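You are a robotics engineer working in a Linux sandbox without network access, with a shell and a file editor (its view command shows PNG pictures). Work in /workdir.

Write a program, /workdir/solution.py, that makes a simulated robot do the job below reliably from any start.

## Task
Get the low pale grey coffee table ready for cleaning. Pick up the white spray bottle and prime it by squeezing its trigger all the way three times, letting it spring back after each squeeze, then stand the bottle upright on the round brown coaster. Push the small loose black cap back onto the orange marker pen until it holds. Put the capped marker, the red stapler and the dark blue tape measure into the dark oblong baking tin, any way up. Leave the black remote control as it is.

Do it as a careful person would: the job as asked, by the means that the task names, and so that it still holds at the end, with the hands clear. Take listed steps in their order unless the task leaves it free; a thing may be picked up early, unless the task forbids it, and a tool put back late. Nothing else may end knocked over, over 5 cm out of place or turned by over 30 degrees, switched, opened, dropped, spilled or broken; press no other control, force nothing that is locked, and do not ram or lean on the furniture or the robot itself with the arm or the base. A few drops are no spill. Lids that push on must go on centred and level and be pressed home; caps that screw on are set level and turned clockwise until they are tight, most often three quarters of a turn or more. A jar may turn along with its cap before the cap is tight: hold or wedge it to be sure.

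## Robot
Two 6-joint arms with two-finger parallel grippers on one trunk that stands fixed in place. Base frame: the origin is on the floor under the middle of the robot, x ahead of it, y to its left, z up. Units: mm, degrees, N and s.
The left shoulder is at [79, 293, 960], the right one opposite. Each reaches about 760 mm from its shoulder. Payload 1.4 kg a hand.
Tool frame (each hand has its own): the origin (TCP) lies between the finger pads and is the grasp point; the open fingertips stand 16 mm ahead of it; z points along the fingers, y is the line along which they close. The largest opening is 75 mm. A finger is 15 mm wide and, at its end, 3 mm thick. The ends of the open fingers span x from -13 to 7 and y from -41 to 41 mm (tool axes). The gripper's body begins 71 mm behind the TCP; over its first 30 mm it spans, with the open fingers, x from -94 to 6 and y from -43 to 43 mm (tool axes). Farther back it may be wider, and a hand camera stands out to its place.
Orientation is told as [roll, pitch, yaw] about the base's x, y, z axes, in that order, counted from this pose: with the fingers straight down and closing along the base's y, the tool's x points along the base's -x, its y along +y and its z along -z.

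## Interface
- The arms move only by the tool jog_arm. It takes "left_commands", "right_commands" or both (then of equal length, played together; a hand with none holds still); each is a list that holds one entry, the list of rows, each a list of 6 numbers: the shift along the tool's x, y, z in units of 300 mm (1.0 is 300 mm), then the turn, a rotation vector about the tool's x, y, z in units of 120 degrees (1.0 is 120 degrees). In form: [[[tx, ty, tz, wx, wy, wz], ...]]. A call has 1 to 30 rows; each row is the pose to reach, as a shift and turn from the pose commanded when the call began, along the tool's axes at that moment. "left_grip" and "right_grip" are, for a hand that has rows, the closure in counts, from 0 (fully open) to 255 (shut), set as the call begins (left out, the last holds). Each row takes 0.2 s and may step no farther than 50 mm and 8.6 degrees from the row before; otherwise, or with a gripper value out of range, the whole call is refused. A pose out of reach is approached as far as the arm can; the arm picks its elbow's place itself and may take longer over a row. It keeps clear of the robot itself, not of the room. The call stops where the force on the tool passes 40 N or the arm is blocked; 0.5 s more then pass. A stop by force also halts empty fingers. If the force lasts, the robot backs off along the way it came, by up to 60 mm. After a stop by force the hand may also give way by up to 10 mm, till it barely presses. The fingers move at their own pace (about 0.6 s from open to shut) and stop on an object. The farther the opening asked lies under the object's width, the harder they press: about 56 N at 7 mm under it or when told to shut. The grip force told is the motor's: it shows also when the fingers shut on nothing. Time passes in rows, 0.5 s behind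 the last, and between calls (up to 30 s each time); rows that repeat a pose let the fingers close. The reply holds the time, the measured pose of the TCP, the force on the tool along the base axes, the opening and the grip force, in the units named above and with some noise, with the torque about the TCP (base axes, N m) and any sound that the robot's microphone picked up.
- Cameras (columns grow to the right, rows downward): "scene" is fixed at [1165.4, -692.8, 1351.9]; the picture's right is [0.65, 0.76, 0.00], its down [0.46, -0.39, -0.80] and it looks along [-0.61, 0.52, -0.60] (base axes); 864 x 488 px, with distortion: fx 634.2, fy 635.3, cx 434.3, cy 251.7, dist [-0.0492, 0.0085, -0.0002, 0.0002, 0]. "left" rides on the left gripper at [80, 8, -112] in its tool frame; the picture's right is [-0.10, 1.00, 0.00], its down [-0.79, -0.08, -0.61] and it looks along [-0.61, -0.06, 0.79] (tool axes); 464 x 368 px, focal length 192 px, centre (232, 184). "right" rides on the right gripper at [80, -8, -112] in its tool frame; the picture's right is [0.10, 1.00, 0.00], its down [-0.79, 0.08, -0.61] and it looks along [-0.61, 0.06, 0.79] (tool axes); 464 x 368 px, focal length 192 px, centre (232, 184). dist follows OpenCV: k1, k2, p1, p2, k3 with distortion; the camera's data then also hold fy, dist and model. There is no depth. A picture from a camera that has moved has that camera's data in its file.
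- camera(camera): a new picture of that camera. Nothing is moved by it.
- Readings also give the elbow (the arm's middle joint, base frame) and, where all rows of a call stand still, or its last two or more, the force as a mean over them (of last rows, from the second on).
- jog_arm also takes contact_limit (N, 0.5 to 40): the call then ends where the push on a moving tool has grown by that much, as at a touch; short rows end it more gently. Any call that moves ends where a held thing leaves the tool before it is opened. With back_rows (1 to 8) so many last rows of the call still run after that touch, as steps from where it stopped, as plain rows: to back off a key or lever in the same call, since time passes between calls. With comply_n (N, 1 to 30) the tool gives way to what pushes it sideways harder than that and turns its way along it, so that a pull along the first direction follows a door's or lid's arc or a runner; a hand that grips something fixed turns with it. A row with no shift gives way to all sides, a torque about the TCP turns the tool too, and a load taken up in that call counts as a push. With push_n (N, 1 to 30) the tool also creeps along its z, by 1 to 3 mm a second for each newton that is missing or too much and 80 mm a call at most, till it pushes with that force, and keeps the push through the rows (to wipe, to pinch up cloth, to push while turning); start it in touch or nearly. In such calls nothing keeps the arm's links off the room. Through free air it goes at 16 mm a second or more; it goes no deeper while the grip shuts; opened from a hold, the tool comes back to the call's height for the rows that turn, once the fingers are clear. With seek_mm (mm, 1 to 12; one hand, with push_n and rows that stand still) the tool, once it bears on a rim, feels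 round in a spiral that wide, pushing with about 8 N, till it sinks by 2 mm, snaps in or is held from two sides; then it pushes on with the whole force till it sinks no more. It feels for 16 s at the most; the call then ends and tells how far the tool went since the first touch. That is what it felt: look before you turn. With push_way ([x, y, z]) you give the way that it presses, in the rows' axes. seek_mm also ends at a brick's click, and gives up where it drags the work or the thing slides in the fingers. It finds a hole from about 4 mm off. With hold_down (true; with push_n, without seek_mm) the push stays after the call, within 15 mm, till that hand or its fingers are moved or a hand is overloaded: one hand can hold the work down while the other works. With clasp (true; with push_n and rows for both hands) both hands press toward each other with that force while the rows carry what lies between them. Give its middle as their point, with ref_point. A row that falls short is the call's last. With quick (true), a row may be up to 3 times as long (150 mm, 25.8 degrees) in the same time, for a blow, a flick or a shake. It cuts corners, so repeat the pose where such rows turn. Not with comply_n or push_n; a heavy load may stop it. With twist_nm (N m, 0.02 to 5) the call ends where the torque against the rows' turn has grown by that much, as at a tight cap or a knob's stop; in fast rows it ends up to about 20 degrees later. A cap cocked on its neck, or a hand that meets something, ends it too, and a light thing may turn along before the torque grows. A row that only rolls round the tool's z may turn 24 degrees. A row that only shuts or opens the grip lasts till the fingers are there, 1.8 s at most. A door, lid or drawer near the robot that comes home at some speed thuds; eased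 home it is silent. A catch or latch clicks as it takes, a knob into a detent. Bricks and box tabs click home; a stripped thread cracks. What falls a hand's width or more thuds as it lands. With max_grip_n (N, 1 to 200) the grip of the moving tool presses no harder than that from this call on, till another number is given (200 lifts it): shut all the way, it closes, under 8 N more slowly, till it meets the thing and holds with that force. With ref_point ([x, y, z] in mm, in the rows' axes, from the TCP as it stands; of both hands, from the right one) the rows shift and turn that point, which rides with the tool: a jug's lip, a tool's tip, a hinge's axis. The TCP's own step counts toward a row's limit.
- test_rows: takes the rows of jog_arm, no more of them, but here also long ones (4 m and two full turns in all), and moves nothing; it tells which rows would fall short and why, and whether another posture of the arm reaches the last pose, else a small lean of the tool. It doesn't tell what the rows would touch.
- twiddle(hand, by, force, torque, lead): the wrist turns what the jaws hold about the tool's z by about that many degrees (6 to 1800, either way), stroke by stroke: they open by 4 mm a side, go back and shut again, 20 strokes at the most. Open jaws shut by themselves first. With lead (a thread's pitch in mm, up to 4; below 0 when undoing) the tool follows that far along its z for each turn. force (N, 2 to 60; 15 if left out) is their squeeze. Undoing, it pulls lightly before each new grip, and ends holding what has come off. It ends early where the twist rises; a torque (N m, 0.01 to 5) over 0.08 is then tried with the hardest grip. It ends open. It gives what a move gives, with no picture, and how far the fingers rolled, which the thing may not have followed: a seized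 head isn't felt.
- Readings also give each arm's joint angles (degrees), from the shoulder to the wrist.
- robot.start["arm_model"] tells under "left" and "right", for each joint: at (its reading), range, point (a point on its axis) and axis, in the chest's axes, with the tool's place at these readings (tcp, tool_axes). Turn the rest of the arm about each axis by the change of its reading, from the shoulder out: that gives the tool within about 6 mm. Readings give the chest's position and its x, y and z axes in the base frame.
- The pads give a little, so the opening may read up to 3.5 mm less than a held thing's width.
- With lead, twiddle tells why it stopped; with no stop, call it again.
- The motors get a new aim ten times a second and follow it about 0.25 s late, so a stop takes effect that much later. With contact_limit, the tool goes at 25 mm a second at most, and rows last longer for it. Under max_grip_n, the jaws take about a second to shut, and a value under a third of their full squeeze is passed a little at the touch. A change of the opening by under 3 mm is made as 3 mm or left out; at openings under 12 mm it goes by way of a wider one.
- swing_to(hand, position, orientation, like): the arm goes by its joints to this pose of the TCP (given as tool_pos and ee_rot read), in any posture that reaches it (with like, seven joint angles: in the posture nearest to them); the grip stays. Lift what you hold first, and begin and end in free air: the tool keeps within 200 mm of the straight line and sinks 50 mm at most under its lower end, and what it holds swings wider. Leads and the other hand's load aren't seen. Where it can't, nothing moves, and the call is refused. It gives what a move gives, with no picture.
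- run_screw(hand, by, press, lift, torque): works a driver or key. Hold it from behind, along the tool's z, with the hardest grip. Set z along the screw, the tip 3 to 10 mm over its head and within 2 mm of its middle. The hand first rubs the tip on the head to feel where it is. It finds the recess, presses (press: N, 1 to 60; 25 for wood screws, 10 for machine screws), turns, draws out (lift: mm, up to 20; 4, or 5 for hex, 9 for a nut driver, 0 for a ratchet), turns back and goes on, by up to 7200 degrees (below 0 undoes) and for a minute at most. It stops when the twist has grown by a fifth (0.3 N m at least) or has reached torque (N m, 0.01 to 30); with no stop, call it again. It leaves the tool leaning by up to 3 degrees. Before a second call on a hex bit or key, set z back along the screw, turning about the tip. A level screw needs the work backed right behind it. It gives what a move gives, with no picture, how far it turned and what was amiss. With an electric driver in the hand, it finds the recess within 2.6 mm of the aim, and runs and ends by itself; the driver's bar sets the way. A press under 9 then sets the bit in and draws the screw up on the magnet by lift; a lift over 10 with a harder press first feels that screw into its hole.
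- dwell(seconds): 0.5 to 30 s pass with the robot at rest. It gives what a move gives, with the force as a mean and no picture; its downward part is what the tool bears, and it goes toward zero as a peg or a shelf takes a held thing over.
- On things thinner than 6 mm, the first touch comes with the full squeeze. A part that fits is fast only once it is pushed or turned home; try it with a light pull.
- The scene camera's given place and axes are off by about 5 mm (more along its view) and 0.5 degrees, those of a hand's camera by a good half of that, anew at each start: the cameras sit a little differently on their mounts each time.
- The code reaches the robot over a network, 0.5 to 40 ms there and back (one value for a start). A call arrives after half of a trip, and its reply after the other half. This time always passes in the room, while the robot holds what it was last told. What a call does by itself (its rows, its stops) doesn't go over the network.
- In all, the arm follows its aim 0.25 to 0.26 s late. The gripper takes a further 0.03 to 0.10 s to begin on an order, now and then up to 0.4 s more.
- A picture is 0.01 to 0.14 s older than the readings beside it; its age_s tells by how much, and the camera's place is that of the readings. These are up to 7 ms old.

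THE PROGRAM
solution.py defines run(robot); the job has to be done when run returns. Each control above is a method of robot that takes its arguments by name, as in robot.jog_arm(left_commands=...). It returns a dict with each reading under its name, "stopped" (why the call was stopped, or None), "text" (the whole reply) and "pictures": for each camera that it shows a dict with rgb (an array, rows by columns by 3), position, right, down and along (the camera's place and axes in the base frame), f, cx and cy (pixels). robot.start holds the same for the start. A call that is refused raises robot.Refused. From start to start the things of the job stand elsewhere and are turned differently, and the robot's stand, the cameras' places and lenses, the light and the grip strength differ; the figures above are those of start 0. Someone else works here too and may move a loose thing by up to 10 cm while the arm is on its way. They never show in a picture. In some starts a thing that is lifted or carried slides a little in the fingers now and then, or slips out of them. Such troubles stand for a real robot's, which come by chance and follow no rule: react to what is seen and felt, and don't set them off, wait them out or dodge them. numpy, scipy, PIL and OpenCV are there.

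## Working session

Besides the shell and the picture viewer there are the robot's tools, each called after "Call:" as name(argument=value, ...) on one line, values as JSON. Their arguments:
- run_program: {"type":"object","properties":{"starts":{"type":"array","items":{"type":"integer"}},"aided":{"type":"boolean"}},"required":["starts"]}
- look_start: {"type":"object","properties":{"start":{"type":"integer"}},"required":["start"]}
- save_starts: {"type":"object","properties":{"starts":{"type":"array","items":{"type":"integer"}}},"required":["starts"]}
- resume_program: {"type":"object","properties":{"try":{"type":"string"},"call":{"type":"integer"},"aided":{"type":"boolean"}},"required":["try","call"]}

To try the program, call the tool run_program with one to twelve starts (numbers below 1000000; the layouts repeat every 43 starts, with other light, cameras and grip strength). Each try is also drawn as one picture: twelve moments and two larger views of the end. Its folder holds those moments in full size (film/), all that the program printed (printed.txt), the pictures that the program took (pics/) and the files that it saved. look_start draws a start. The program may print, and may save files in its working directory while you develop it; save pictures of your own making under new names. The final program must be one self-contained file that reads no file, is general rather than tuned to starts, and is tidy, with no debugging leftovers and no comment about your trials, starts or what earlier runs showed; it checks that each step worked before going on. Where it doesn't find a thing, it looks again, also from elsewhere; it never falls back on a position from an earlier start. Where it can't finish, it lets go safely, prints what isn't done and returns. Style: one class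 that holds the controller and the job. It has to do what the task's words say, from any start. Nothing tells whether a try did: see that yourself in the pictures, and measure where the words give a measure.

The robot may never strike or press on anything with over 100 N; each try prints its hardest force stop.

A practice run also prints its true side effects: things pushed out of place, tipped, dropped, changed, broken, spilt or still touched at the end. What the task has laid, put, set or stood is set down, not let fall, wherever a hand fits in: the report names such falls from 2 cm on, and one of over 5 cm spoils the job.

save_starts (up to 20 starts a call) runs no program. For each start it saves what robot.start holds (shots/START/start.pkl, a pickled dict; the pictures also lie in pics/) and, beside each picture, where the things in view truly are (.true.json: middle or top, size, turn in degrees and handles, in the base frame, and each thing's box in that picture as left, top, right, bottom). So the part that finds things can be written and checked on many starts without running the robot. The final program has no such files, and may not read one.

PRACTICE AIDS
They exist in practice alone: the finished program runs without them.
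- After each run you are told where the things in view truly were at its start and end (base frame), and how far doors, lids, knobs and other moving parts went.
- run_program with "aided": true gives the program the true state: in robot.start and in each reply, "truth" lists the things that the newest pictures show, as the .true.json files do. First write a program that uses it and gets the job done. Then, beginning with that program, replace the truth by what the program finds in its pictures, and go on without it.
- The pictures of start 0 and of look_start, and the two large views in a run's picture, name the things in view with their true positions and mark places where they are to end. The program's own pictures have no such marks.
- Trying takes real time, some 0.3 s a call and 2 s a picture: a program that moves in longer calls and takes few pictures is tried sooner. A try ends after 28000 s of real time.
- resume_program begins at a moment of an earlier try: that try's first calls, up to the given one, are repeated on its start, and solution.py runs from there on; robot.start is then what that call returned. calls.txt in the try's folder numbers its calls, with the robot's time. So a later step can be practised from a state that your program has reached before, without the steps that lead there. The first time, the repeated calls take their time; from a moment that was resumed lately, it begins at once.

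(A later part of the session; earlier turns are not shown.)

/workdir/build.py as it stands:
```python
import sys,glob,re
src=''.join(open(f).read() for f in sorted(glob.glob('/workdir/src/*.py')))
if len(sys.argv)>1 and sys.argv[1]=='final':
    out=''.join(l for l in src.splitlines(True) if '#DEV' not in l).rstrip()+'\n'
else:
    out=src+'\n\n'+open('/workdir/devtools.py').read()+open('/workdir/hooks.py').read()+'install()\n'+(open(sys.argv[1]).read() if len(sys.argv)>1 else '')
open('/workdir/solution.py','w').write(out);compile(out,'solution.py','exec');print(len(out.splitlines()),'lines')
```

```bash
cd /workdir && python build.py && wc -l src/*.py solution.py && ls && cat src/a_geometry.py src/b_arm.py
```

```text
2060 lines
   111 src/a_geometry.py
    82 src/b_arm.py
   163 src/c_shapes.py
    91 src/cc_grips.py
   276 src/d_vision.py
   251 src/e_belief.py
   417 src/f_motion.py
   232 src/g_handling.py
    92 src/h_bottle.py
   170 src/i_cap.py
    43 src/j_tin.py
    64 src/k_job.py
  2060 solution.py
  4052 total
__pycache__
anchor.py
batch.py
build.py
calib0.py
colstat.py
crop.py
dev.py
devtools.py
drive.txt
drv.py
ed.py
edg.py
errfit.py
errmodel.py
fing.py
fing2.py
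fric.py
grip0.py
grip1.py
hooks.py
kin0.py
lg.sh
lib0.py
look1.py
mont.py
off.py
ovs.py
perpic.py
pics
rect.py
runs
sfm.py
shapefit.py
shapes0.py
sheet.py
shots
solution.py
src
start0
stiff0.py
t_a.py
t_dbg.py
t_dbg2.py
t_dig.py
t_job.py
t_m2.py
t_m3.py
t_mate.py
t_scene.py
t_tip.py
tab.py
tab2.py
v
x1.py
x2.py
x3.py
x4.py
x5.py
x6.py
x7.py
zoom.py
import functools
import heapq
import itertools
from collections import namedtuple
from types import SimpleNamespace

import cv2
import numpy as np
from scipy.ndimage import maximum_filter, minimum_filter
from scipy.spatial import ConvexHull
from scipy.spatial.transform import Rotation

# Lengths are in mm, angles in degrees. A pose is a 4 x 4 matrix; a twist is a
# small motion in a pose's own axes: rotation vector first, then shift.

X, Y, Z = np.eye(3)
RAD = np.pi / 180


def unit(v):
    return v / np.linalg.norm(v, axis=-1, keepdims=True)


def skew(v):
    return np.array([[0, -v[2], v[1]], [v[2], 0, -v[0]], [-v[1], v[0], 0.0]])


def shift(x=0.0, y=0.0, z=0.0):
    pose = np.eye(4)
    pose[:3, 3] = x, y, z
    return pose


def turn(axis, angle):
    """The pose turned about a unit axis, by one angle or by each of many."""
    k, angle = np.zeros((4, 4)), np.asarray(angle)[..., None, None] * RAD
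    k[:3, :3] = skew(axis)
    return np.eye(4) + np.sin(angle) * k + (1 - np.cos(angle)) * (k @ k)


def spun(pose, angle, axis=Z):
    """A pose turned on the spot about one of the room's directions."""
    return shift(*pose[:3, 3]) @ turn(axis, angle) @ shift(*-pose[:3, 3]) @ pose


def from_twist(twist):
    angle = np.linalg.norm(twist[:3])
    return shift(*twist[3:]) @ turn(np.array(twist[:3]) / (angle or 1), angle)


def to_twist(pose):
    return np.r_[Rotation.from_matrix(pose[:3, :3]).as_rotvec() / RAD, pose[:3, 3]]


def inverse(pose):
    back = np.eye(4)
    back[:3, :3] = pose[:3, :3].T
    back[:3, 3] = -pose[:3, 3] @ pose[:3, :3]
    return back


def carry(pose, points):
    return np.asarray(points) @ pose[:3, :3].T + pose[:3, 3]


def apart(a, b):
    """The distance and the angle between two poses."""
    cosine = (np.sum(a[:3, :3] * b[:3, :3]) - 1) / 2
    return np.linalg.norm(a[:3, 3] - b[:3, 3]), np.arccos(np.clip(cosine, -1, 1)) / RAD


def between(a, b, step):
    """The poses on the straight way from a to b, a step (mm) or less apart, a left out."""
    twist = to_twist(inverse(a) @ b)
    count = int(max(np.linalg.norm(twist[3:]), 5.5 * np.linalg.norm(twist[:3])) / step) + 1
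    return [a @ from_twist(twist * (i + 1) / count) for i in range(count)]


def paced(poses, pace):
    """A path of poses cut into steps of the given length, shorter at both ends."""
    run = np.cumsum([0] + [max(distance, 5.5 * angle) + 1e-6
                           for distance, angle in map(apart, poses, poses[1:])])
    speeds = np.arange(np.ceil(run[-1] / pace) + 1)
    speeds = np.minimum(np.minimum(speeds, speeds[::-1]) + 0.5, 1)
    marks = np.interp(speeds.cumsum() * run[-1] / speeds.sum(), run, np.arange(len(run)))
    firsts = np.minimum(marks.astype(int), len(poses) - 2)
    return [poses[i] @ from_twist(to_twist(inverse(poses[i]) @ poses[i + 1]) * (mark - i))
            for i, mark in zip(firsts, marks)]


def lever(frame, body):
    """Maps a twist of a frame to the twist of a body that rides on it."""
    seen = inverse(body) @ frame
    matrix = np.zeros((6, 6))
    matrix[:3, :3] = matrix[3:, 3:] = seen[:3, :3]
    matrix[3:, :3] = skew(seen[:3, 3]) @ seen[:3, :3] * RAD
    return matrix


def heading(v):
    return np.arctan2(v[1], v[0]) / RAD


def wrap(angle):
    return (angle + 180) % 360 - 180


def ramp(value, zero, one):
    return np.clip((value - zero) / (one - zero), 0, 1)


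# The arms. Joints: base yaw, shoulder, elbow and wrist pitch, wrist yaw, roll.

SIDE = {"left": 1, "right": -1}
OTHER = {"left": "right", "right": "left"}
LINKS = [((0, 0, 0), 2), ((20, 0, 0), 1), ((0, 0, 264), 1),
         ((-60, 0, 245), 1), ((0, 0, 74), 0), ((0, 0, 0), 2)]
WRIST_TO_TCP = np.array([44, 0, 166.3])
LOWEST = np.array([-110, -84, 16, -85, -83, -115])
HIGHEST = np.array([110, 118, 165, 85, 83, 115])
FRICTION = np.array([0.15, 0.75, 0.28, 0.2, 0.28, 0.22])
STIFFNESS = np.array([80, 80, 80, 10, 10, 10]) * 1000 * RAD  # N mm a degree
MOST_SAG = np.array([1, 4, 4, 12, 8, 3])
FINGERS_DOWN = turn(Y, 180)


def arm_base(hand):
    return np.array([60, 300 * SIDE[hand], 960.0])


def link_poses(hand, joints):
    """The poses of the six links, and last of the tool, for one or many postures."""
    poses = [shift(*arm_base(hand))]
    for (offset, axis), angle in zip(LINKS, joints.T):
        poses.append(poses[-1] @ shift(*offset) @ turn((X, Y, Z)[axis], angle))
    return poses[1:] + [poses[-1] @ shift(*WRIST_TO_TCP)]


def tool_at(hand, joints):
    return link_poses(hand, joints)[-1]


def joints_for(hand, tool):
    """The elbow-up joint angles for one or many tool poses; NaN where it is too far."""
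    x, y, z = (tool[..., :3, 3] - tool[..., :3, :3] @ WRIST_TO_TCP - arm_base(hand)).T
    yaw = np.arctan2(y, x)
    ahead = np.cos(yaw) * tool[..., 0, :3].T + np.sin(yaw) * tool[..., 1, :3].T
    aside = np.cos(yaw) * tool[..., 1, :3].T - np.sin(yaw) * tool[..., 0, :3].T
    pitch = np.arctan2(ahead[2], tool[..., 2, 2])
    out, up = np.hypot(x, y) - 20 - 74 * np.sin(pitch), z - 74 * np.cos(pitch)
    upper, fore = 264, np.hypot(60, 245)
    cosine = (out**2 + up**2 - upper**2 - fore**2) / (2 * upper * fore)
    bend = np.arccos(np.where(abs(cosine) > 1, np.nan, cosine))
    shoulder = np.arctan2(out, up) - np.arctan2(fore * np.sin(bend), upper + fore * cosine)
    elbow = bend + np.arctan2(60, 245)
    return wrap(np.array([yaw, shoulder, elbow, pitch - shoulder - elbow,
                          np.arcsin(np.clip(-aside[2], -1, 1)),
                          np.arctan2(aside[0], aside[1])]).T / RAD)


def yielding(links, point, force):
    """How many degrees the soft joints give under a force at a point."""
    return np.array([np.sum(np.cross(point - link[..., :3, 3], force) * link[..., :3, axis], axis=-1)
                     for link, (_, axis) in zip(links, LINKS)]).T / STIFFNESS


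def aimed(point, yaw, tilt, roll=0):
    """A tool pose whose fingers are raised by a tilt from straight down toward a yaw."""
    return shift(*point) @ turn(Z, yaw) @ turn(Y, 180 - tilt) @ turn(Z, roll)


def parked(hand):
    """The joints of an arm that waits, high up and out at its side."""
    return np.array([30 * SIDE[hand], 20, 115, 25, 0, 0])


def travel(a, b):
    """Roughly how far the hand goes between two sets of joint angles."""
    return np.linalg.norm((a - b) * [7, 8, 6, 4, 3, 1.5], axis=-1)


def strain(hand, joints):
    """How awkward postures are: 0 while no joint is near its end, infinite at an end.

    A nearly straight elbow gains little reach, and a low one may meet the trunk.
    """
    yaw, shoulder = joints[..., 0] * RAD, joints[..., 1] * RAD
    ahead = (20 + 264 * np.sin(shoulder)) * np.cos(np.minimum(SIDE[hand] * yaw, 0))
    elbow = np.maximum((ahead - 150) / 2, 88 - joints[..., 1])
    spare = np.minimum((joints - LOWEST) * [1, 1, 0.4, 1, 1, 1], HIGHEST - joints)
    spare = np.concatenate([spare, elbow[..., None]], axis=-1)
    return np.where(spare > 2, ramp(spare, 20, 0) ** 2, np.inf).sum(axis=-1)
```

```bash
cd /workdir && cat src/c_shapes.py src/cc_grips.py src/d_vision.py
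```

```text
# Shapes are lists of convex parts. A standing thing has its origin under its
# middle; the pen and the cap have theirs in the middle, with z toward the tip.

Part = namedtuple("Part", "colour points planes centre radius")


def solid(colour, *point_sets):
    points = np.vstack(point_sets)
    hull = ConvexHull(points)
    centre = (points.min(axis=0) + points.max(axis=0)) / 2
    return Part(colour, points[hull.vertices], np.unique(hull.equations.round(3), axis=0),
                centre, np.linalg.norm(points - centre, axis=1).max())


def ring(z, long, wide=None, corner=None, x=0):
    """A level circle, or a rectangle with round corners, by its half sizes."""
    wide = wide or long
    corner = corner or wide
    angles = np.arange(7.5, 360, 15) * RAD
    cos, sin = np.cos(angles), np.sin(angles)
    return np.c_[x + np.sign(cos) * (long - corner) + corner * cos,
                 np.sign(sin) * (wide - corner) + corner * sin, z + 0 * cos]


def slab(half, *profile):
    """A profile in the x-z plane, drawn out to both sides."""
    return np.array([(x, y, z) for x, z in profile for y in (-half, half)], float)


def box(xs, ys, zs):
    return np.array(list(itertools.product(xs, ys, zs)), float)


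def placed(pose, shape):
    """A shape carried to a pose."""
    back = inverse(pose)
    return [Part(part.colour, carry(pose, part.points), part.planes @ back,
                 carry(pose, part.centre), part.radius) for part in shape]


def gap(these, those, most=60.0):
    """A lower bound of the distance between two shapes, negative where they overlap."""
    if not those:
        return most
    rough = np.linalg.norm(np.array([a.centre for a in these])[:, None]
                           - [b.centre for b in those], axis=2)
    rough -= np.add.outer([a.radius for a in these], [b.radius for b in those])
    for i, j in zip(*np.nonzero(rough < most)):
        a, b = these[i], those[j]
        here = ((a.points @ b.planes[:, :3].T).min(axis=0) + b.planes[:, 3]).max()
        if here < most:
            there = ((b.points @ a.planes[:, :3].T).min(axis=0) + a.planes[:, 3]).max()
            most = min(most, max(here, there, rough[i, j]))
    return most


TABLE = 452
SHAPES = {
    "tin": [solid("dark", ring(0, 104.6, 44.7, 6), ring(67.5, 119.1, 58.6, 12)),
            solid("dark", ring(67.5, 125, 65.2, 17.6), ring(69.5, 125, 65.2, 17.6))],
    "coaster": [solid("brown", ring(0, 48), ring(6, 48))],
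    "bottle": [
        solid("teal", ring(208.7, 16.1, x=2), ring(226, 16.1, x=2)),
        solid("teal", ring(226, 10.3, x=2), ring(239, 10.3, x=2)),
        solid("teal", box((-55.5, -44.1), (-7.4, 7.4), (252.3, 266.9))),
        solid("teal", slab(6.4, (-37.7, 247), (-30.5, 245), (-44.1, 220.9), (-38.2, 220.9))),
        solid("teal", slab(6.4, (-44.1, 220.9), (-38.2, 220.9), (-41.4, 201.3), (-37.1, 201.3))),
        solid(None, slab(12.5, (-43, 249), (-43, 270), (24, 268), (34, 260), (38, 246),
                         (16, 238), (-10, 240))),
        solid(None, slab(12.5, (16, 238), (38, 246), (42, 232), (37, 226))),
        solid(None, ring(178, 13, x=2), ring(207, 13, x=2)),
        solid(None, ring(0, 54, 29, x=2), ring(100, 54, 29, x=2), ring(130, 41, 25, x=2),
              ring(178, 14, x=2))],
    "stapler": [
        solid("dark", ring(0, 74.3, 18.5, 11.9), ring(6.6, 74.3, 18.5, 11.9)),
        solid("red", slab(15.7, (-70.6, 46.1), (-70.2, 51), (69.4, 27.2), (69.5, 36.4)),
              slab(17.8, (-39.4, 44.2), (-39.2, 52.8), (21.1, 35.8), (19.7, 46.2)),
              slab(11.1, (-66.1, 56.4), (-30, 59), (10, 55.3), (45.4, 47.4), (65.1, 39.2))),
        solid(None, box((36, 66), (-14, 14), (8, 28))),
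        solid(None, slab(9, (-70, 32), (-70, 45), (36, 20), (36, 32)))],
    "pen": [solid("orange", ring(-61.9, 6.8), ring(41.6, 6.8)),
            solid("orange", ring(41.6, 4.85), ring(53.1, 4.85)),
            solid(None, ring(53.1, 1.8), ring(62, 1.5))],
    "tape": [solid("dark", slab(15, (-27.3, 0.6), (-35.7, 9.6), (-36.1, 32.3), (-31.1, 50.3),
                                (-18.1, 62.4), (0, 67.2), (16.6, 63.6), (28.3, 53),
                                (33.9, 30.6), (35.5, 1.3)))],
    "remote": [solid("dark", ring(1, 22.5, 85, 5), ring(17, 22.5, 85, 5))],
    "cap": [solid("dark", ring(-15.5, 7), ring(15.5, 7))],
}
MOUTH = 43.5  # where the cap's mouth sits on the pen
SHAPES["marker"] = [SHAPES["pen"][0], *placed(shift(z=MOUTH + 15.5), SHAPES["cap"])]
PEN_TIP = [solid("orange", ring(5, 6.8), ring(41.6, 6.8)), *SHAPES["pen"][1:],
           solid(None, ring(-61.9, 6.8), ring(5, 6.8))]
TIN_WALLS = ([solid(None, side * box((-105, 105), (43, 45), (0,)),
                    side * box((-125, 125), (57.5, 65.2), (69.5,)))
              for side in ([1, 1, 1], [1, -1, 1])]
             + [solid(None, side * box((103, 105), (-45, 45), (0,)),
                      side * box((118, 125), (-65, 65), (69.5,)))
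                for side in ([1, 1, 1], [-1, 1, 1])])
# The tin's foot fades into its shadow, so only the edge of its mouth is fitted.
EDGES = {"tin": [solid("dark", ring(69, 119, 59, 12), ring(69.5, 119, 59, 12))]}
WEIGHTS = {"bottle": 8, "stapler": 2.4, "tape": 2.2}  # N
SYMMETRY = {"tin": 180, "remote": 180, "coaster": 5}
MAIN_PART = {"stapler": 1}
ROUGHNESS = {"tin": 1.2, "tape": 1.0, "stapler": 0.8, "remote": 0.7, "pen": 0.25, "cap": 0.25,
             "marker": 0.25}

# The ways a thing can rest on the table, the usual one first.

UPRIGHT = shift(z=TABLE)
RESTS = {name: [UPRIGHT] for name in SHAPES}
RESTS["pen"] = RESTS["marker"] = [shift(z=TABLE + 6.8) @ turn(Y, 90)]
RESTS["cap"] = [shift(z=TABLE + 15.5), shift(z=TABLE + 7) @ turn(Y, 90)]
for _name, _half in (("bottle", 29), ("stapler", 18), ("tape", 16)):
    RESTS[_name] += [shift(z=TABLE + _half) @ turn(X, angle) for angle in (90, -90)]


def way_of_resting(name, pose):
    return int(np.argmax([rest[2, :3] @ pose[2, :3] for rest in RESTS[name]]))


def settled(name, pose):
    """The resting pose nearest to a pose."""
    if name == "cap" and pose[2, 2] < -0.7:
        pose = pose @ turn(X, 180)
    if name in ("pen", "cap", "marker") and abs(pose[2, 2]) < 0.7:
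        pose = pose @ turn(Z, heading(-pose[2, :2]))
    rest = RESTS[name][way_of_resting(name, pose)]
    spin = pose[:3, :3] @ rest[:3, :3].T
    yaw = heading([spin[0, 0] + spin[1, 1], spin[1, 0] - spin[0, 1]])
    return shift(*pose[:2, 3]) @ turn(Z, yaw) @ rest


# The robot: parts in the axes of the link that carries them; 6 is the tool.

TRUNK = [solid(None, box((-90, 150), (-440, 440), (830, 915))),
         solid(None, box((-90, 90), (-90, 90), (0, 830)))]
ARM = {1: [solid(None, box((-42, 42), (-50, 50), (30, 305)))],
       2: [solid(None, box((-95, 0), (-42, 42), (0, 60)), box((-92, -28), (-38, 38), (275,)))],
       3: [solid(None, box((-90, 32), (-36, 36), (20, 106)))],
       6: [solid(None, ring(-190, 31, x=-44), ring(-101, 31, x=-44)),
           solid(None, box((-94, 6), (-43, 43), (-101, -63))),
           solid(None, box((-14, 80), (-14, 14), (-130, -116))),
           solid(None, slab(22, (72, -117), (88, -104), (107, -127), (92, -141)))]}
FINGER_LEVELS = [(16, -7, 7, 3), (-10, -25, 7.5, 7), (-38, -46, 8, 15.5), (-53, -72, 8, 21),
                 (-71, -94, 8, 24)]
FINGER_RINGS = [box((back, front), (0, thick), (z,)) for z, back, front, thick in FINGER_LEVELS]
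FINGER = [solid("dark", *FINGER_RINGS[:2]), solid(None, *FINGER_RINGS[1:3]),
          solid(None, *FINGER_RINGS[2:])]
MIRROR = np.diag([1.0, -1, 1, 1])


def fingers(opening):
    return (placed(shift(y=opening / 2), FINGER)
            + placed(shift(y=-opening / 2) @ MIRROR, FINGER))


def arm_shape(links, opening):
    """The parts of an arm: those behind the wrist first, the fingers last."""
    return ([part for link, parts in ARM.items() for part in placed(links[link], parts)]
            + placed(links[6], fingers(opening)))


# A grip has a tool's pose in a thing's axes, as it holds and as it comes in. If
# it comes in askew, the closing fingers turn the thing. For each way that a thing
# rests: where the pads go (x, y, height), the hand's headings, the width, a cost.

Grip = namedtuple("Grip", "pose entry width opening cost")
ALONG, ROUND = (0, 180), range(0, 360, 15)
PADS = {
    ("bottle", 0): [((x, 0, 254 - x / 7), ALONG, 25, abs(x) / 30) for x in (-14, 0, 14)]
    + [((2, 0, 190), ROUND[::2], 26, 2)],
    ("stapler", 0): [((x, 0, 44 - x / 7), ALONG, 35.5, abs(x) / 40) for x in (-25, 0, 25)],
    ("tape", 0): [((x, 0, z), ALONG, 31, abs(x) / 25 + (z - 44) / 15)
                  for x, z in ((0, 44), (-14, 44), (14, 44), (0, 55))],
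    ("pen", 0): [((x, 0, 7), ALONG, 13.6, abs(x) / 100) for x in (-46, -35, -22, -10, 20)],
    ("marker", 0): [((x, 0, 7), ALONG, 13.6, abs(x) / 100) for x in (-40, -20, 0, 20)],
    ("cap", 0): [((0, 0, 25), ROUND, 14, 0)],
    ("cap", 1): [((0, 0, 7), ALONG, 14, 0)],
}
# A stapler on its side is taken at the hinge, where the fingers can't work it.
for _rest, _side in ((1, -1), (2, 1)):
    PADS["bottle", _rest] = [((2, 190 * _side, 29), (90, 270), 26, 0)]
    PADS["stapler", _rest] = [((57, 22 * _side, 20), ALONG, 44, 0)]
    PADS["tape", _rest] = [((0, 33.6 * _side, height), ALONG, 66.5, 0) for height in (20, 28)]
YAWS = turn(Z, range(0, 360, 10))
TILTS = (-30, -20, -10, 0, 10, 20, 30, 40, 48, 56, 62, 68)
# The ways to come in: how far askew, how far leaning to a side, the spare
# opening, and how far the fingers stay short. The crooked ones are for long reaches.
ENTRIES = [(0, 0, 28, 0), (0, 0, 18, 0), (0, 0, 11, 0), (0, 0, 24, 9)]
CROOKED = {"bottle": [(18, 0, 36, 0), (35, 0, 45, 0)],
           "stapler": [(15, 0, 33, 0), (30, 0, 40, 0), (45, 0, 40, 0), (45, 14, 40, 0), (45, -14, 40, 0)],
           "tape": [(15, 0, 33, 0)], "pen": [(20, 0, 38, 0)], "marker": [(20, 0, 38, 0)],
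           "cap": [(0, 15, 24, 9)]}


def lowest(shape):
    return min(part.points[:, 2].min() for part in shape)


def hand_shape(pose, opening):
    return placed(pose, ARM[6] + fingers(opening))


@functools.cache
def grips(name, rest):
    """The grips on a thing that rests in a given way."""
    resting, found = RESTS[name][rest], []
    thing = placed(resting, SHAPES[name])
    entries = ENTRIES + [(side * askew, side * lean, spare, short) for side in (1, -1)
                         for askew, lean, spare, short in CROOKED[name] if rest == 0]
    for (x, y, height), yaws, width, cost in PADS[name, rest]:
        for yaw, tilt, (askew, lean, spare, short) in itertools.product(yaws, TILTS, entries):
            if (short and height < 20) or (lean and tilt < 30):
                continue
            pose = aimed((x, y, TABLE + height), yaw, tilt) @ shift(z=-short)
            pose[2, 3] += max(0, TABLE + 1.5 - lowest(placed(pose, FINGER)))
            entry = spun(spun(pose, lean, turn(Z, yaw)[:3, 0]), askew)
            opening = min(width + spare, 75)
            hands = [hand_shape(entry @ shift(z=-back), opening) for back in (0, 25)]
            hands.append(hand_shape(pose, width + 8))
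            if (lowest(hands[0][:4]) > TABLE + 6 and lowest(hands[0]) > TABLE + 1
                    and all(gap(hand, thing, 2) > 1.5 for hand in hands)):
                found.append(Grip(inverse(resting) @ pose, inverse(resting) @ entry, width, opening,
                                  cost + (tilt / 60) ** 2 + max(0, 28 - spare) / 14
                                  + (abs(askew) + abs(lean)) / 10 + short / 4))
    return found


# The hand that works the trigger comes from either side, with its camera up.

PINCHES = [aimed((-13, 0, 208), yaw, tilt, 180) @ shift(z=-4) for yaw in (90, -90) for tilt in (75, 88)]
SQUEEZED = 51  # the opening with the trigger home, at the most
PINCH_FORCE = 35  # N

# Where the things go in the tin (x, y, yaw), so that all three have room.

SLOTS = {"marker": (-24, -24, 0), "stapler": (-24, 13, 0), "tape": (78, 0, 90)}


@functools.cache
def berths(name, corner):
    """The costs and poses of a thing in the tin's axes, for one mirror image of the slots."""
    x, y, yaw = SLOTS[name]
    found = []
    for rest, flip, lean, dip, nudge in itertools.product(
            RESTS[name], (0, 180), (0, 10, -10, 20, -20), (0, 7, -7), (0, 7, -7)):
        pose = turn(Z, yaw + flip) @ turn(X, lean) @ turn(Y, dip) @ rest
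        points = np.vstack([part.points for part in placed(pose, SHAPES[name])])
        low, high = points.min(axis=0), points.max(axis=0)
        place = np.multiply((x, y + nudge), corner) - (low + high)[:2] / 2
        found.append((abs(lean) / 15 + abs(dip) / 7 + abs(nudge) / 20, shift(*place, 2 - low[2]) @ pose))
    return tuple(map(np.array, zip(*found)))

# Pictures: the outlines of the shapes are laid on colour maps and fitted to edges.

COLOURS = ["red", "orange", "teal", "blue", "brown", "dark"]
Outline = namedtuple("Outline", "points pixels normals colours depths share")
Fit = namedtuple("Fit", "twist weight pull quality shown surprise")


def make_view(camera, picture):
    """A picture freed from distortion, with one map for each colour."""
    focal = np.array([picture["f"], picture.get("fy", picture["f"])])
    centre = np.array([picture["cx"], picture["cy"]]) - 0.5
    rgb = picture["rgb"].astype(np.float32)
    if "dist" in picture:
        lens = np.array([[focal[0], 0, centre[0]], [0, focal[1], centre[1]], [0, 0, 1]])
        rgb = cv2.undistort(rgb, lens, np.array(picture["dist"], float))
    rgb = cv2.GaussianBlur(rgb, (0, 0), 0.6)
    light = rgb.mean(axis=2)
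    logs = np.log(rgb + 8)
    warm, yellow = logs[..., 0] - logs[..., 1], logs[..., 1] - logs[..., 2]
    pale = (abs(warm - 0.06) < 0.15) & (abs(yellow) < 0.12) & (light > 95) & (light < 240)
    if pale.sum() > 500:
        warm, yellow = warm - np.median(warm[pale]), yellow - np.median(yellow[pale])
    hue = yellow / np.maximum(warm, 0.05)
    dim = -np.log(light + 12) / 0.7
    maps = [ramp(warm, 0.12, 0.4) * ramp(hue, 0.3, 0.15),
            ramp(warm, 0.15, 0.42) * ramp(hue, 0.15, 0.3),
            ramp(-warm, 0.2, 0.5) * ramp(-yellow, 0.35, 0.2),
            ramp(-yellow, 0.12, 0.35),
            ramp(warm + yellow, 0.02, 0.2) * ramp(warm, 0.5, 0.35) * 0.6 + 0.6 * dim,
            dim]
    plain = ramp(np.hypot(warm, yellow), 0.2, 0.1) * ramp(light, 60, 90)
    given = shift(*picture["position"])
    given[:3, :3] = Rotation.from_matrix(
        np.c_[picture["right"], picture["down"], picture["along"]]).as_matrix()
    return SimpleNamespace(camera=camera, given=given, focal=focal, centre=centre, rgb=rgb,
                           maps=np.array(maps, np.float32), pale=plain,
                           size=np.array(light.shape[::-1]))


def project(view, points):
    """The pixels of points given in the camera's axes."""
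    return points[..., :2] / np.maximum(points[..., 2:], 1) * view.focal + view.centre


def sample(image, pixels):
    grid = pixels.astype(np.float32)
    return cv2.remap(image, grid[..., 0], grid[..., 1], cv2.INTER_LINEAR,
                     borderMode=cv2.BORDER_REPLICATE)


def ray_span(part, eye, points, margin):
    """Where the rays from the eye (0) through the points (1) enter and leave a widened part."""
    start = part.planes[:, :3] @ eye + part.planes[:, 3] - margin
    rate = (points - eye) @ part.planes[:, :3].T
    cross = -start / np.where(rate == 0, 1e-9, rate)
    return (np.where(rate < 0, cross, -np.inf).max(axis=1),
            np.where(rate >= 0, cross, np.inf).min(axis=1))


def outline(view, shape, seen, count=90):
    """Samples along the visible outlines of a shape's coloured parts."""
    eye, rims = inverse(seen)[:3, 3], []
    for part in shape:
        points = carry(seen, part.points)
        if part.colour in COLOURS and points[:, 2].min() > 25:
            pixels = project(view, points)
            corners = cv2.convexHull(pixels.astype(np.float32), returnPoints=False)[:, 0]
            corners = np.r_[corners, corners[0]]
            sides = np.diff(pixels[corners], axis=0)
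            rims.append((part, corners, sides, np.r_[0, np.linalg.norm(sides, axis=1).cumsum()]))
    step = max(1.5, sum(run[-1] for *_, run in rims) / count)
    found = [(np.zeros((0, 3)), np.zeros((0, 2)), np.zeros(0, int), np.zeros(0))]
    for part, corners, sides, run in rims:
        along = np.arange(step / 2, run[-1], step)
        points = np.array([np.interp(along, run, c) for c in part.points[corners].T]).T
        normals = unit(sides[np.searchsorted(run, along) - 1] @ [[0, -1], [1, 0]])
        free = np.ones(len(along), bool)
        for other in shape:
            if other is not part:
                enter, leave = ray_span(other, eye, points, 0.4 if other.colour else 1.5)
                free &= (enter > leave) | ((enter > 1) & (other.colour != part.colour))
        rim = project(view, carry(seen, part.points[corners])).astype(np.float32)
        depth = np.clip(0.7 * cv2.contourArea(rim) / run[-1], 1.5, 7)
        found.append((points[free], normals[free],
                      np.full(free.sum(), COLOURS.index(part.colour)), np.full(free.sum(), depth)))
    points, normals, colours, depths = map(np.concatenate, zip(*found))
    share = len(points) * step / max(sum(run[-1] for *_, run in rims), 1)
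    return Outline(points, project(view, carry(seen, points)), normals, colours, depths, share)


def look_up(view, maps, layers, pixels):
    x, y = np.moveaxis(np.clip(np.rint(pixels), 0, view.size - 1).astype(int), -1, 0)
    return maps[layers, y, x]


def best_shift(view, rim, clear, radius, most=13, hopeful=False):
    """The shift in the picture at which an outline has most contrast, and that contrast.

    If hopeful, a strong colour also counts where it may be covered.
    """
    steps = np.linspace(-radius, radius, 2 * int(min(radius / rim.depths.min(), most) + 1) + 1)
    shifts = np.stack(np.meshgrid(steps, steps), axis=-1).reshape(-1, 1, 2)
    pixels, across = rim.pixels + shifts, rim.normals * rim.depths[:, None]
    contrast = (look_up(view, view.maps, rim.colours, pixels - across)
                - look_up(view, view.maps, rim.colours, pixels + across))
    usable = look_up(view, clear[None], 0, pixels)
    usable |= hopeful & (contrast > 0.15) & (rim.colours < COLOURS.index("brown"))
    scores = np.where(usable, np.clip(contrast, -0.3, 0.8), 0.15).mean(axis=1)
    scores -= 0.03 * np.linalg.norm(shifts[:, 0], axis=1) / radius
    return shifts[scores.argmax(), 0], scores.max()


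def find_edges(view, rim, reach):
    """How far outside each sample its edge lies, and how plain that edge is."""
    steps = np.arange(-reach - 2, reach + 2.1, 0.5)
    lines = rim.pixels[:, None] + steps[:, None] * rim.normals[:, None]
    rgb = sample(view.rgb, lines)
    change = rgb[:, :-2] - rgb[:, 2:]
    # Shading on the pen is stronger than its outline, except in hue.
    sharp = np.where(rim.colours[:, None] == COLOURS.index("orange"),
                     np.maximum(change @ [1.5, -1.5, 0], 0), np.linalg.norm(change, axis=2))
    before, here, after = sharp[:, 2:-4], sharp[:, 3:-3], sharp[:, 4:-2]
    colour = np.zeros(lines.shape[:2])
    for layer in np.unique(rim.colours):
        colour[rim.colours == layer] = sample(view.maps[layer], lines[rim.colours == layer])
    plain = ramp(colour[:, :-8] - colour[:, 8:], 0.05, 0.35) * ramp(here, 3, 14)
    steps = steps[4:-4]
    score = plain * np.sqrt(here) * (here >= before) * (here >= after)
    best = np.arange(len(score)), (score / (1 + (steps / reach) ** 2)).argmax(axis=1)
    bend = np.minimum(before[best] - 2 * here[best] + after[best], -1e-6)
    fine = np.clip(0.25 * (before[best] - after[best]) / bend, -0.25, 0.25)
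    return steps[best[1]] + fine, plain[best] * (score[best] > 0)


def pixel_rates(view, rim, seen):
    """How fast each sample moves outward with each part of the thing's twist."""
    points = carry(seen, rim.points)
    flat = rim.normals * view.focal / points[:, 2:]
    rates = np.c_[flat, -(flat * points[:, :2]).sum(axis=1) / points[:, 2]] @ seen[:3, :3]
    return np.c_[np.cross(rim.points, rates) * RAD, rates]


def fit_shape(view, shape, expected, spread, clear, name=None):
    """Fits a shape to a picture, from a pose with the given covariance.

    The picture's own evidence on the twist is returned as an information
    matrix (weight) and vector (pull). None if too little of the thing shows,
    or if it is too small for how roughly its place is known.
    """
    rim = outline(view, shape, expected)
    if len(rim.points) < 12:
        return None
    rates = pixel_rates(view, rim, expected)
    radius = 2 + 2.5 * np.sqrt((rates @ spread * rates).sum(axis=1).max())
    if radius > 14 * rim.depths.max():
        return None
    moved = rim.normals @ best_shift(view, rim, clear, radius, hopeful=True)[0]
    twist = spread @ np.linalg.solve(np.eye(6) + rates.T @ rates @ spread / 50, rates.T @ moved / 50)
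    shape, roughness = EDGES.get(name, shape), ROUGHNESS.get(name, 0.4)
    slop = np.diag(np.r_[[0.3] * 3, [roughness] * 3] ** 2)
    for reach in np.maximum(rim.depths.max() * np.array([1.6, 1.2, 0.8, 0.5, 0]), 2).round():
        seen = expected @ from_twist(twist)
        rim = outline(view, shape, seen)
        usable = look_up(view, clear[None], 0, rim.pixels)
        if usable.sum() < 8:
            return None
        shown = usable.mean() * min(rim.share / 0.38, 1) ** 2
        rim = Outline(*(field[usable] for field in rim[:-1]), rim.share)
        offsets, plain = find_edges(view, rim, reach)
        rates = np.c_[pixel_rates(view, rim, seen), np.ones(len(plain))]
        wanted, misses = offsets + rates[:, :6] @ twist, offsets
        scale = 0.5 + roughness * view.focal[0] / seen[2, 3]
        for scale in np.maximum(scale, np.multiply(reach, (0.7, 0.5, 0.35))):
            weights = plain / (1 + (misses / scale) ** 2) ** 2 / scale**2
            both = rates.T * weights @ np.c_[rates, wanted]
            # The seventh unknown is how much blur widens the whole outline.
            both = both[:6] - np.outer(both[:6, 6], both[6]) / (both[6, 6] + 1 / 0.25**2)
            both = np.linalg.solve(np.eye(6) + both[:, :6] @ slop, both)
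            weight, pull = both[:, :6], both[:, 7]
            loose = np.linalg.solve(np.eye(6) + weight @ spread, pull)
            twist = spread @ loose
            misses = wanted - rates[:, :6] @ (twist + slop @ loose)
    quality = np.mean(plain * (abs(misses) < 1.3 * scale))
    return Fit(twist, weight, pull, quality, shown, loose @ twist)


def clear_of(view, covers):
    """The pixels outside the parts (in the camera's axes), each widened by its margin."""
    hidden = np.ones(view.size[::-1], np.uint8)
    hidden[3:-3, 3:-3] = 0
    for part, margin in covers:
        front, behind = part.points[part.points[:, 2] > 15], part.points[part.points[:, 2] <= 15]
        if len(front):
            share = (front[:, None, 2:] - 15) / (front[:, None, 2:] - behind[:, 2:])
            cuts = (front[:, None] + share * (behind - front[:, None])).reshape(-1, 3)
            hull = cv2.convexHull(np.rint(project(view, np.vstack([front, cuts]))).astype(np.int32))
            width = 2 * (1.5 + margin * view.focal[0] / max(part.centre[2], 100))
            cv2.fillConvexPoly(hidden, hull, 1)
            cv2.polylines(hidden, [hull], True, 1, int(width))
    return hidden == 0


def blobs(view, eye, part, clear, near, within):
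    """The likeliest places (x, y) of a part: blobs of its colour and size, at its height."""
    cell = 4
    grid = np.stack(np.meshgrid(np.arange(100, 840, cell), np.arange(-720, 720, cell),
                                [part.centre[2]]), axis=-1)[:, :, 0]
    seen = carry(inverse(eye), grid)
    pixels = np.clip(project(view, seen), -10, 2000)
    usable = sample(clear.astype(np.float32), pixels) * (seen[..., 2] > 40).astype(np.float32)
    colour = sample(view.maps[COLOURS.index(part.colour)], pixels)
    pale = sample(view.pale, pixels)
    colour = np.tanh(1.3 * (colour - np.sum(colour * pale * usable) / (np.sum(pale * usable) + 1)))
    size = 0.25 * np.sqrt(np.ptp(part.points[:, :2], axis=0).prod()) / cell
    inner = (cv2.GaussianBlur(colour * usable, (0, 0), size)
             / np.maximum(cv2.GaussianBlur(usable, (0, 0), size), 1e-4))
    inner[(usable < 0.5) | (np.linalg.norm(grid[..., :2] - near, axis=2) > within)] = -np.inf
    peaks = np.argwhere((inner == maximum_filter(inner, int(3 * size) + 5)) & (inner > -np.inf))
    round_it = np.rint(peaks[:, None] + ring(0, 1.15 * part.radius / cell + 1)[:, :2]).astype(int)
    round_it = tuple(np.moveaxis(np.clip(round_it, 0, np.array(inner.shape) - 1), -1, 0))
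    share = usable[round_it] / (usable[round_it].sum(axis=1, keepdims=True) + 4)
    scores = (np.clip(inner[tuple(peaks.T)][:, None] - colour[round_it], -0.5, 1) * share).sum(axis=1)
    if part.centre[2] < TABLE + 100:
        scores *= ramp((pale[round_it] * share).sum(axis=1), 0.15, 0.6)
    return [grid[(*peaks[i],)][:2] for i in np.argsort(-scores) if scores[i] > 0.04]


def on_table(pose, slide, spin):
    """The covariance of a thing that may slide and spin on the table."""
    rates = lever(shift(*pose[:3, 3]), pose)
    return rates * np.array([0.2, 0.2, spin, slide, slide, 0.3]) ** 2 @ rates.T


def likeness(view, name, expected, fit, clear):
    """How much (0 to 1) a fitted outline looks like a thing."""
    rim = outline(view, SHAPES[name], expected @ from_twist(fit.twist))
    if not len(rim.points):
        return 0
    return 0.5 * fit.quality + 0.65 * best_shift(view, rim, clear, 0.3)[1]


def shows_blue(view, rim):
    middle = rim.pixels.mean(axis=0)
    inside = middle + np.multiply.outer(np.arange(0, 1, 0.1), rim.pixels - middle)
    return (look_up(view, view.maps, COLOURS.index("blue"), inside) > 0.4).mean() > 0.015


def search(view, eye, name, rests, clear, near, within):
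    """How well (0 to 1) and where a thing that rests in one of the given ways fits a picture."""
    shape, back, guesses = SHAPES[name], inverse(eye), []
    for rest in rests:
        main = placed(rest, [shape[MAIN_PART.get(name, 0)]])[0]
        stands_round = name in ("cap", "coaster") and abs(rest[2, 2]) > 0.9
        for place in blobs(view, eye, main, clear, near, within)[:16 if stands_round else 3]:
            for yaw in range(0, 1 if stands_round else 360, 15):
                pose = shift(*place) @ turn(Z, yaw) @ shift(*-main.centre[:2]) @ rest
                rim = outline(view, shape, back @ pose, 40)
                if len(rim.points) >= 12:
                    rates = pixel_rates(view, rim, back @ pose)
                    radius = 2 + 0.3 * np.ptp(rim.pixels, axis=0).max() / (1 + (name == "bottle"))
                    moved, contrast = best_shift(view, rim, clear, radius, 5)
                    spread = on_table(pose, 100, 0.1)
                    twist = spread @ np.linalg.solve(np.eye(6) + rates.T @ rates @ spread,
                                                     rates.T @ rim.normals @ moved)
                    guesses.append((contrast, pose @ from_twist(twist)))
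    found = [(0, None)]
    for _, pose in sorted(guesses, key=lambda guess: -guess[0])[:8]:
        spread = on_table(pose, 6, 8) + np.diag([1, 1, 1, 4, 4, 4])
        fit = fit_shape(view, shape, back @ pose, spread, clear, name)
        if fit and fit.shown > 0.5:
            score, pose = likeness(view, name, back @ pose, fit, clear), pose @ from_twist(fit.twist)
            if score and (name != "tape" or shows_blue(view, outline(view, shape, back @ pose))):
                found.append((score, settled(name, pose)))
    return max(found, key=lambda entry: entry[0])
```

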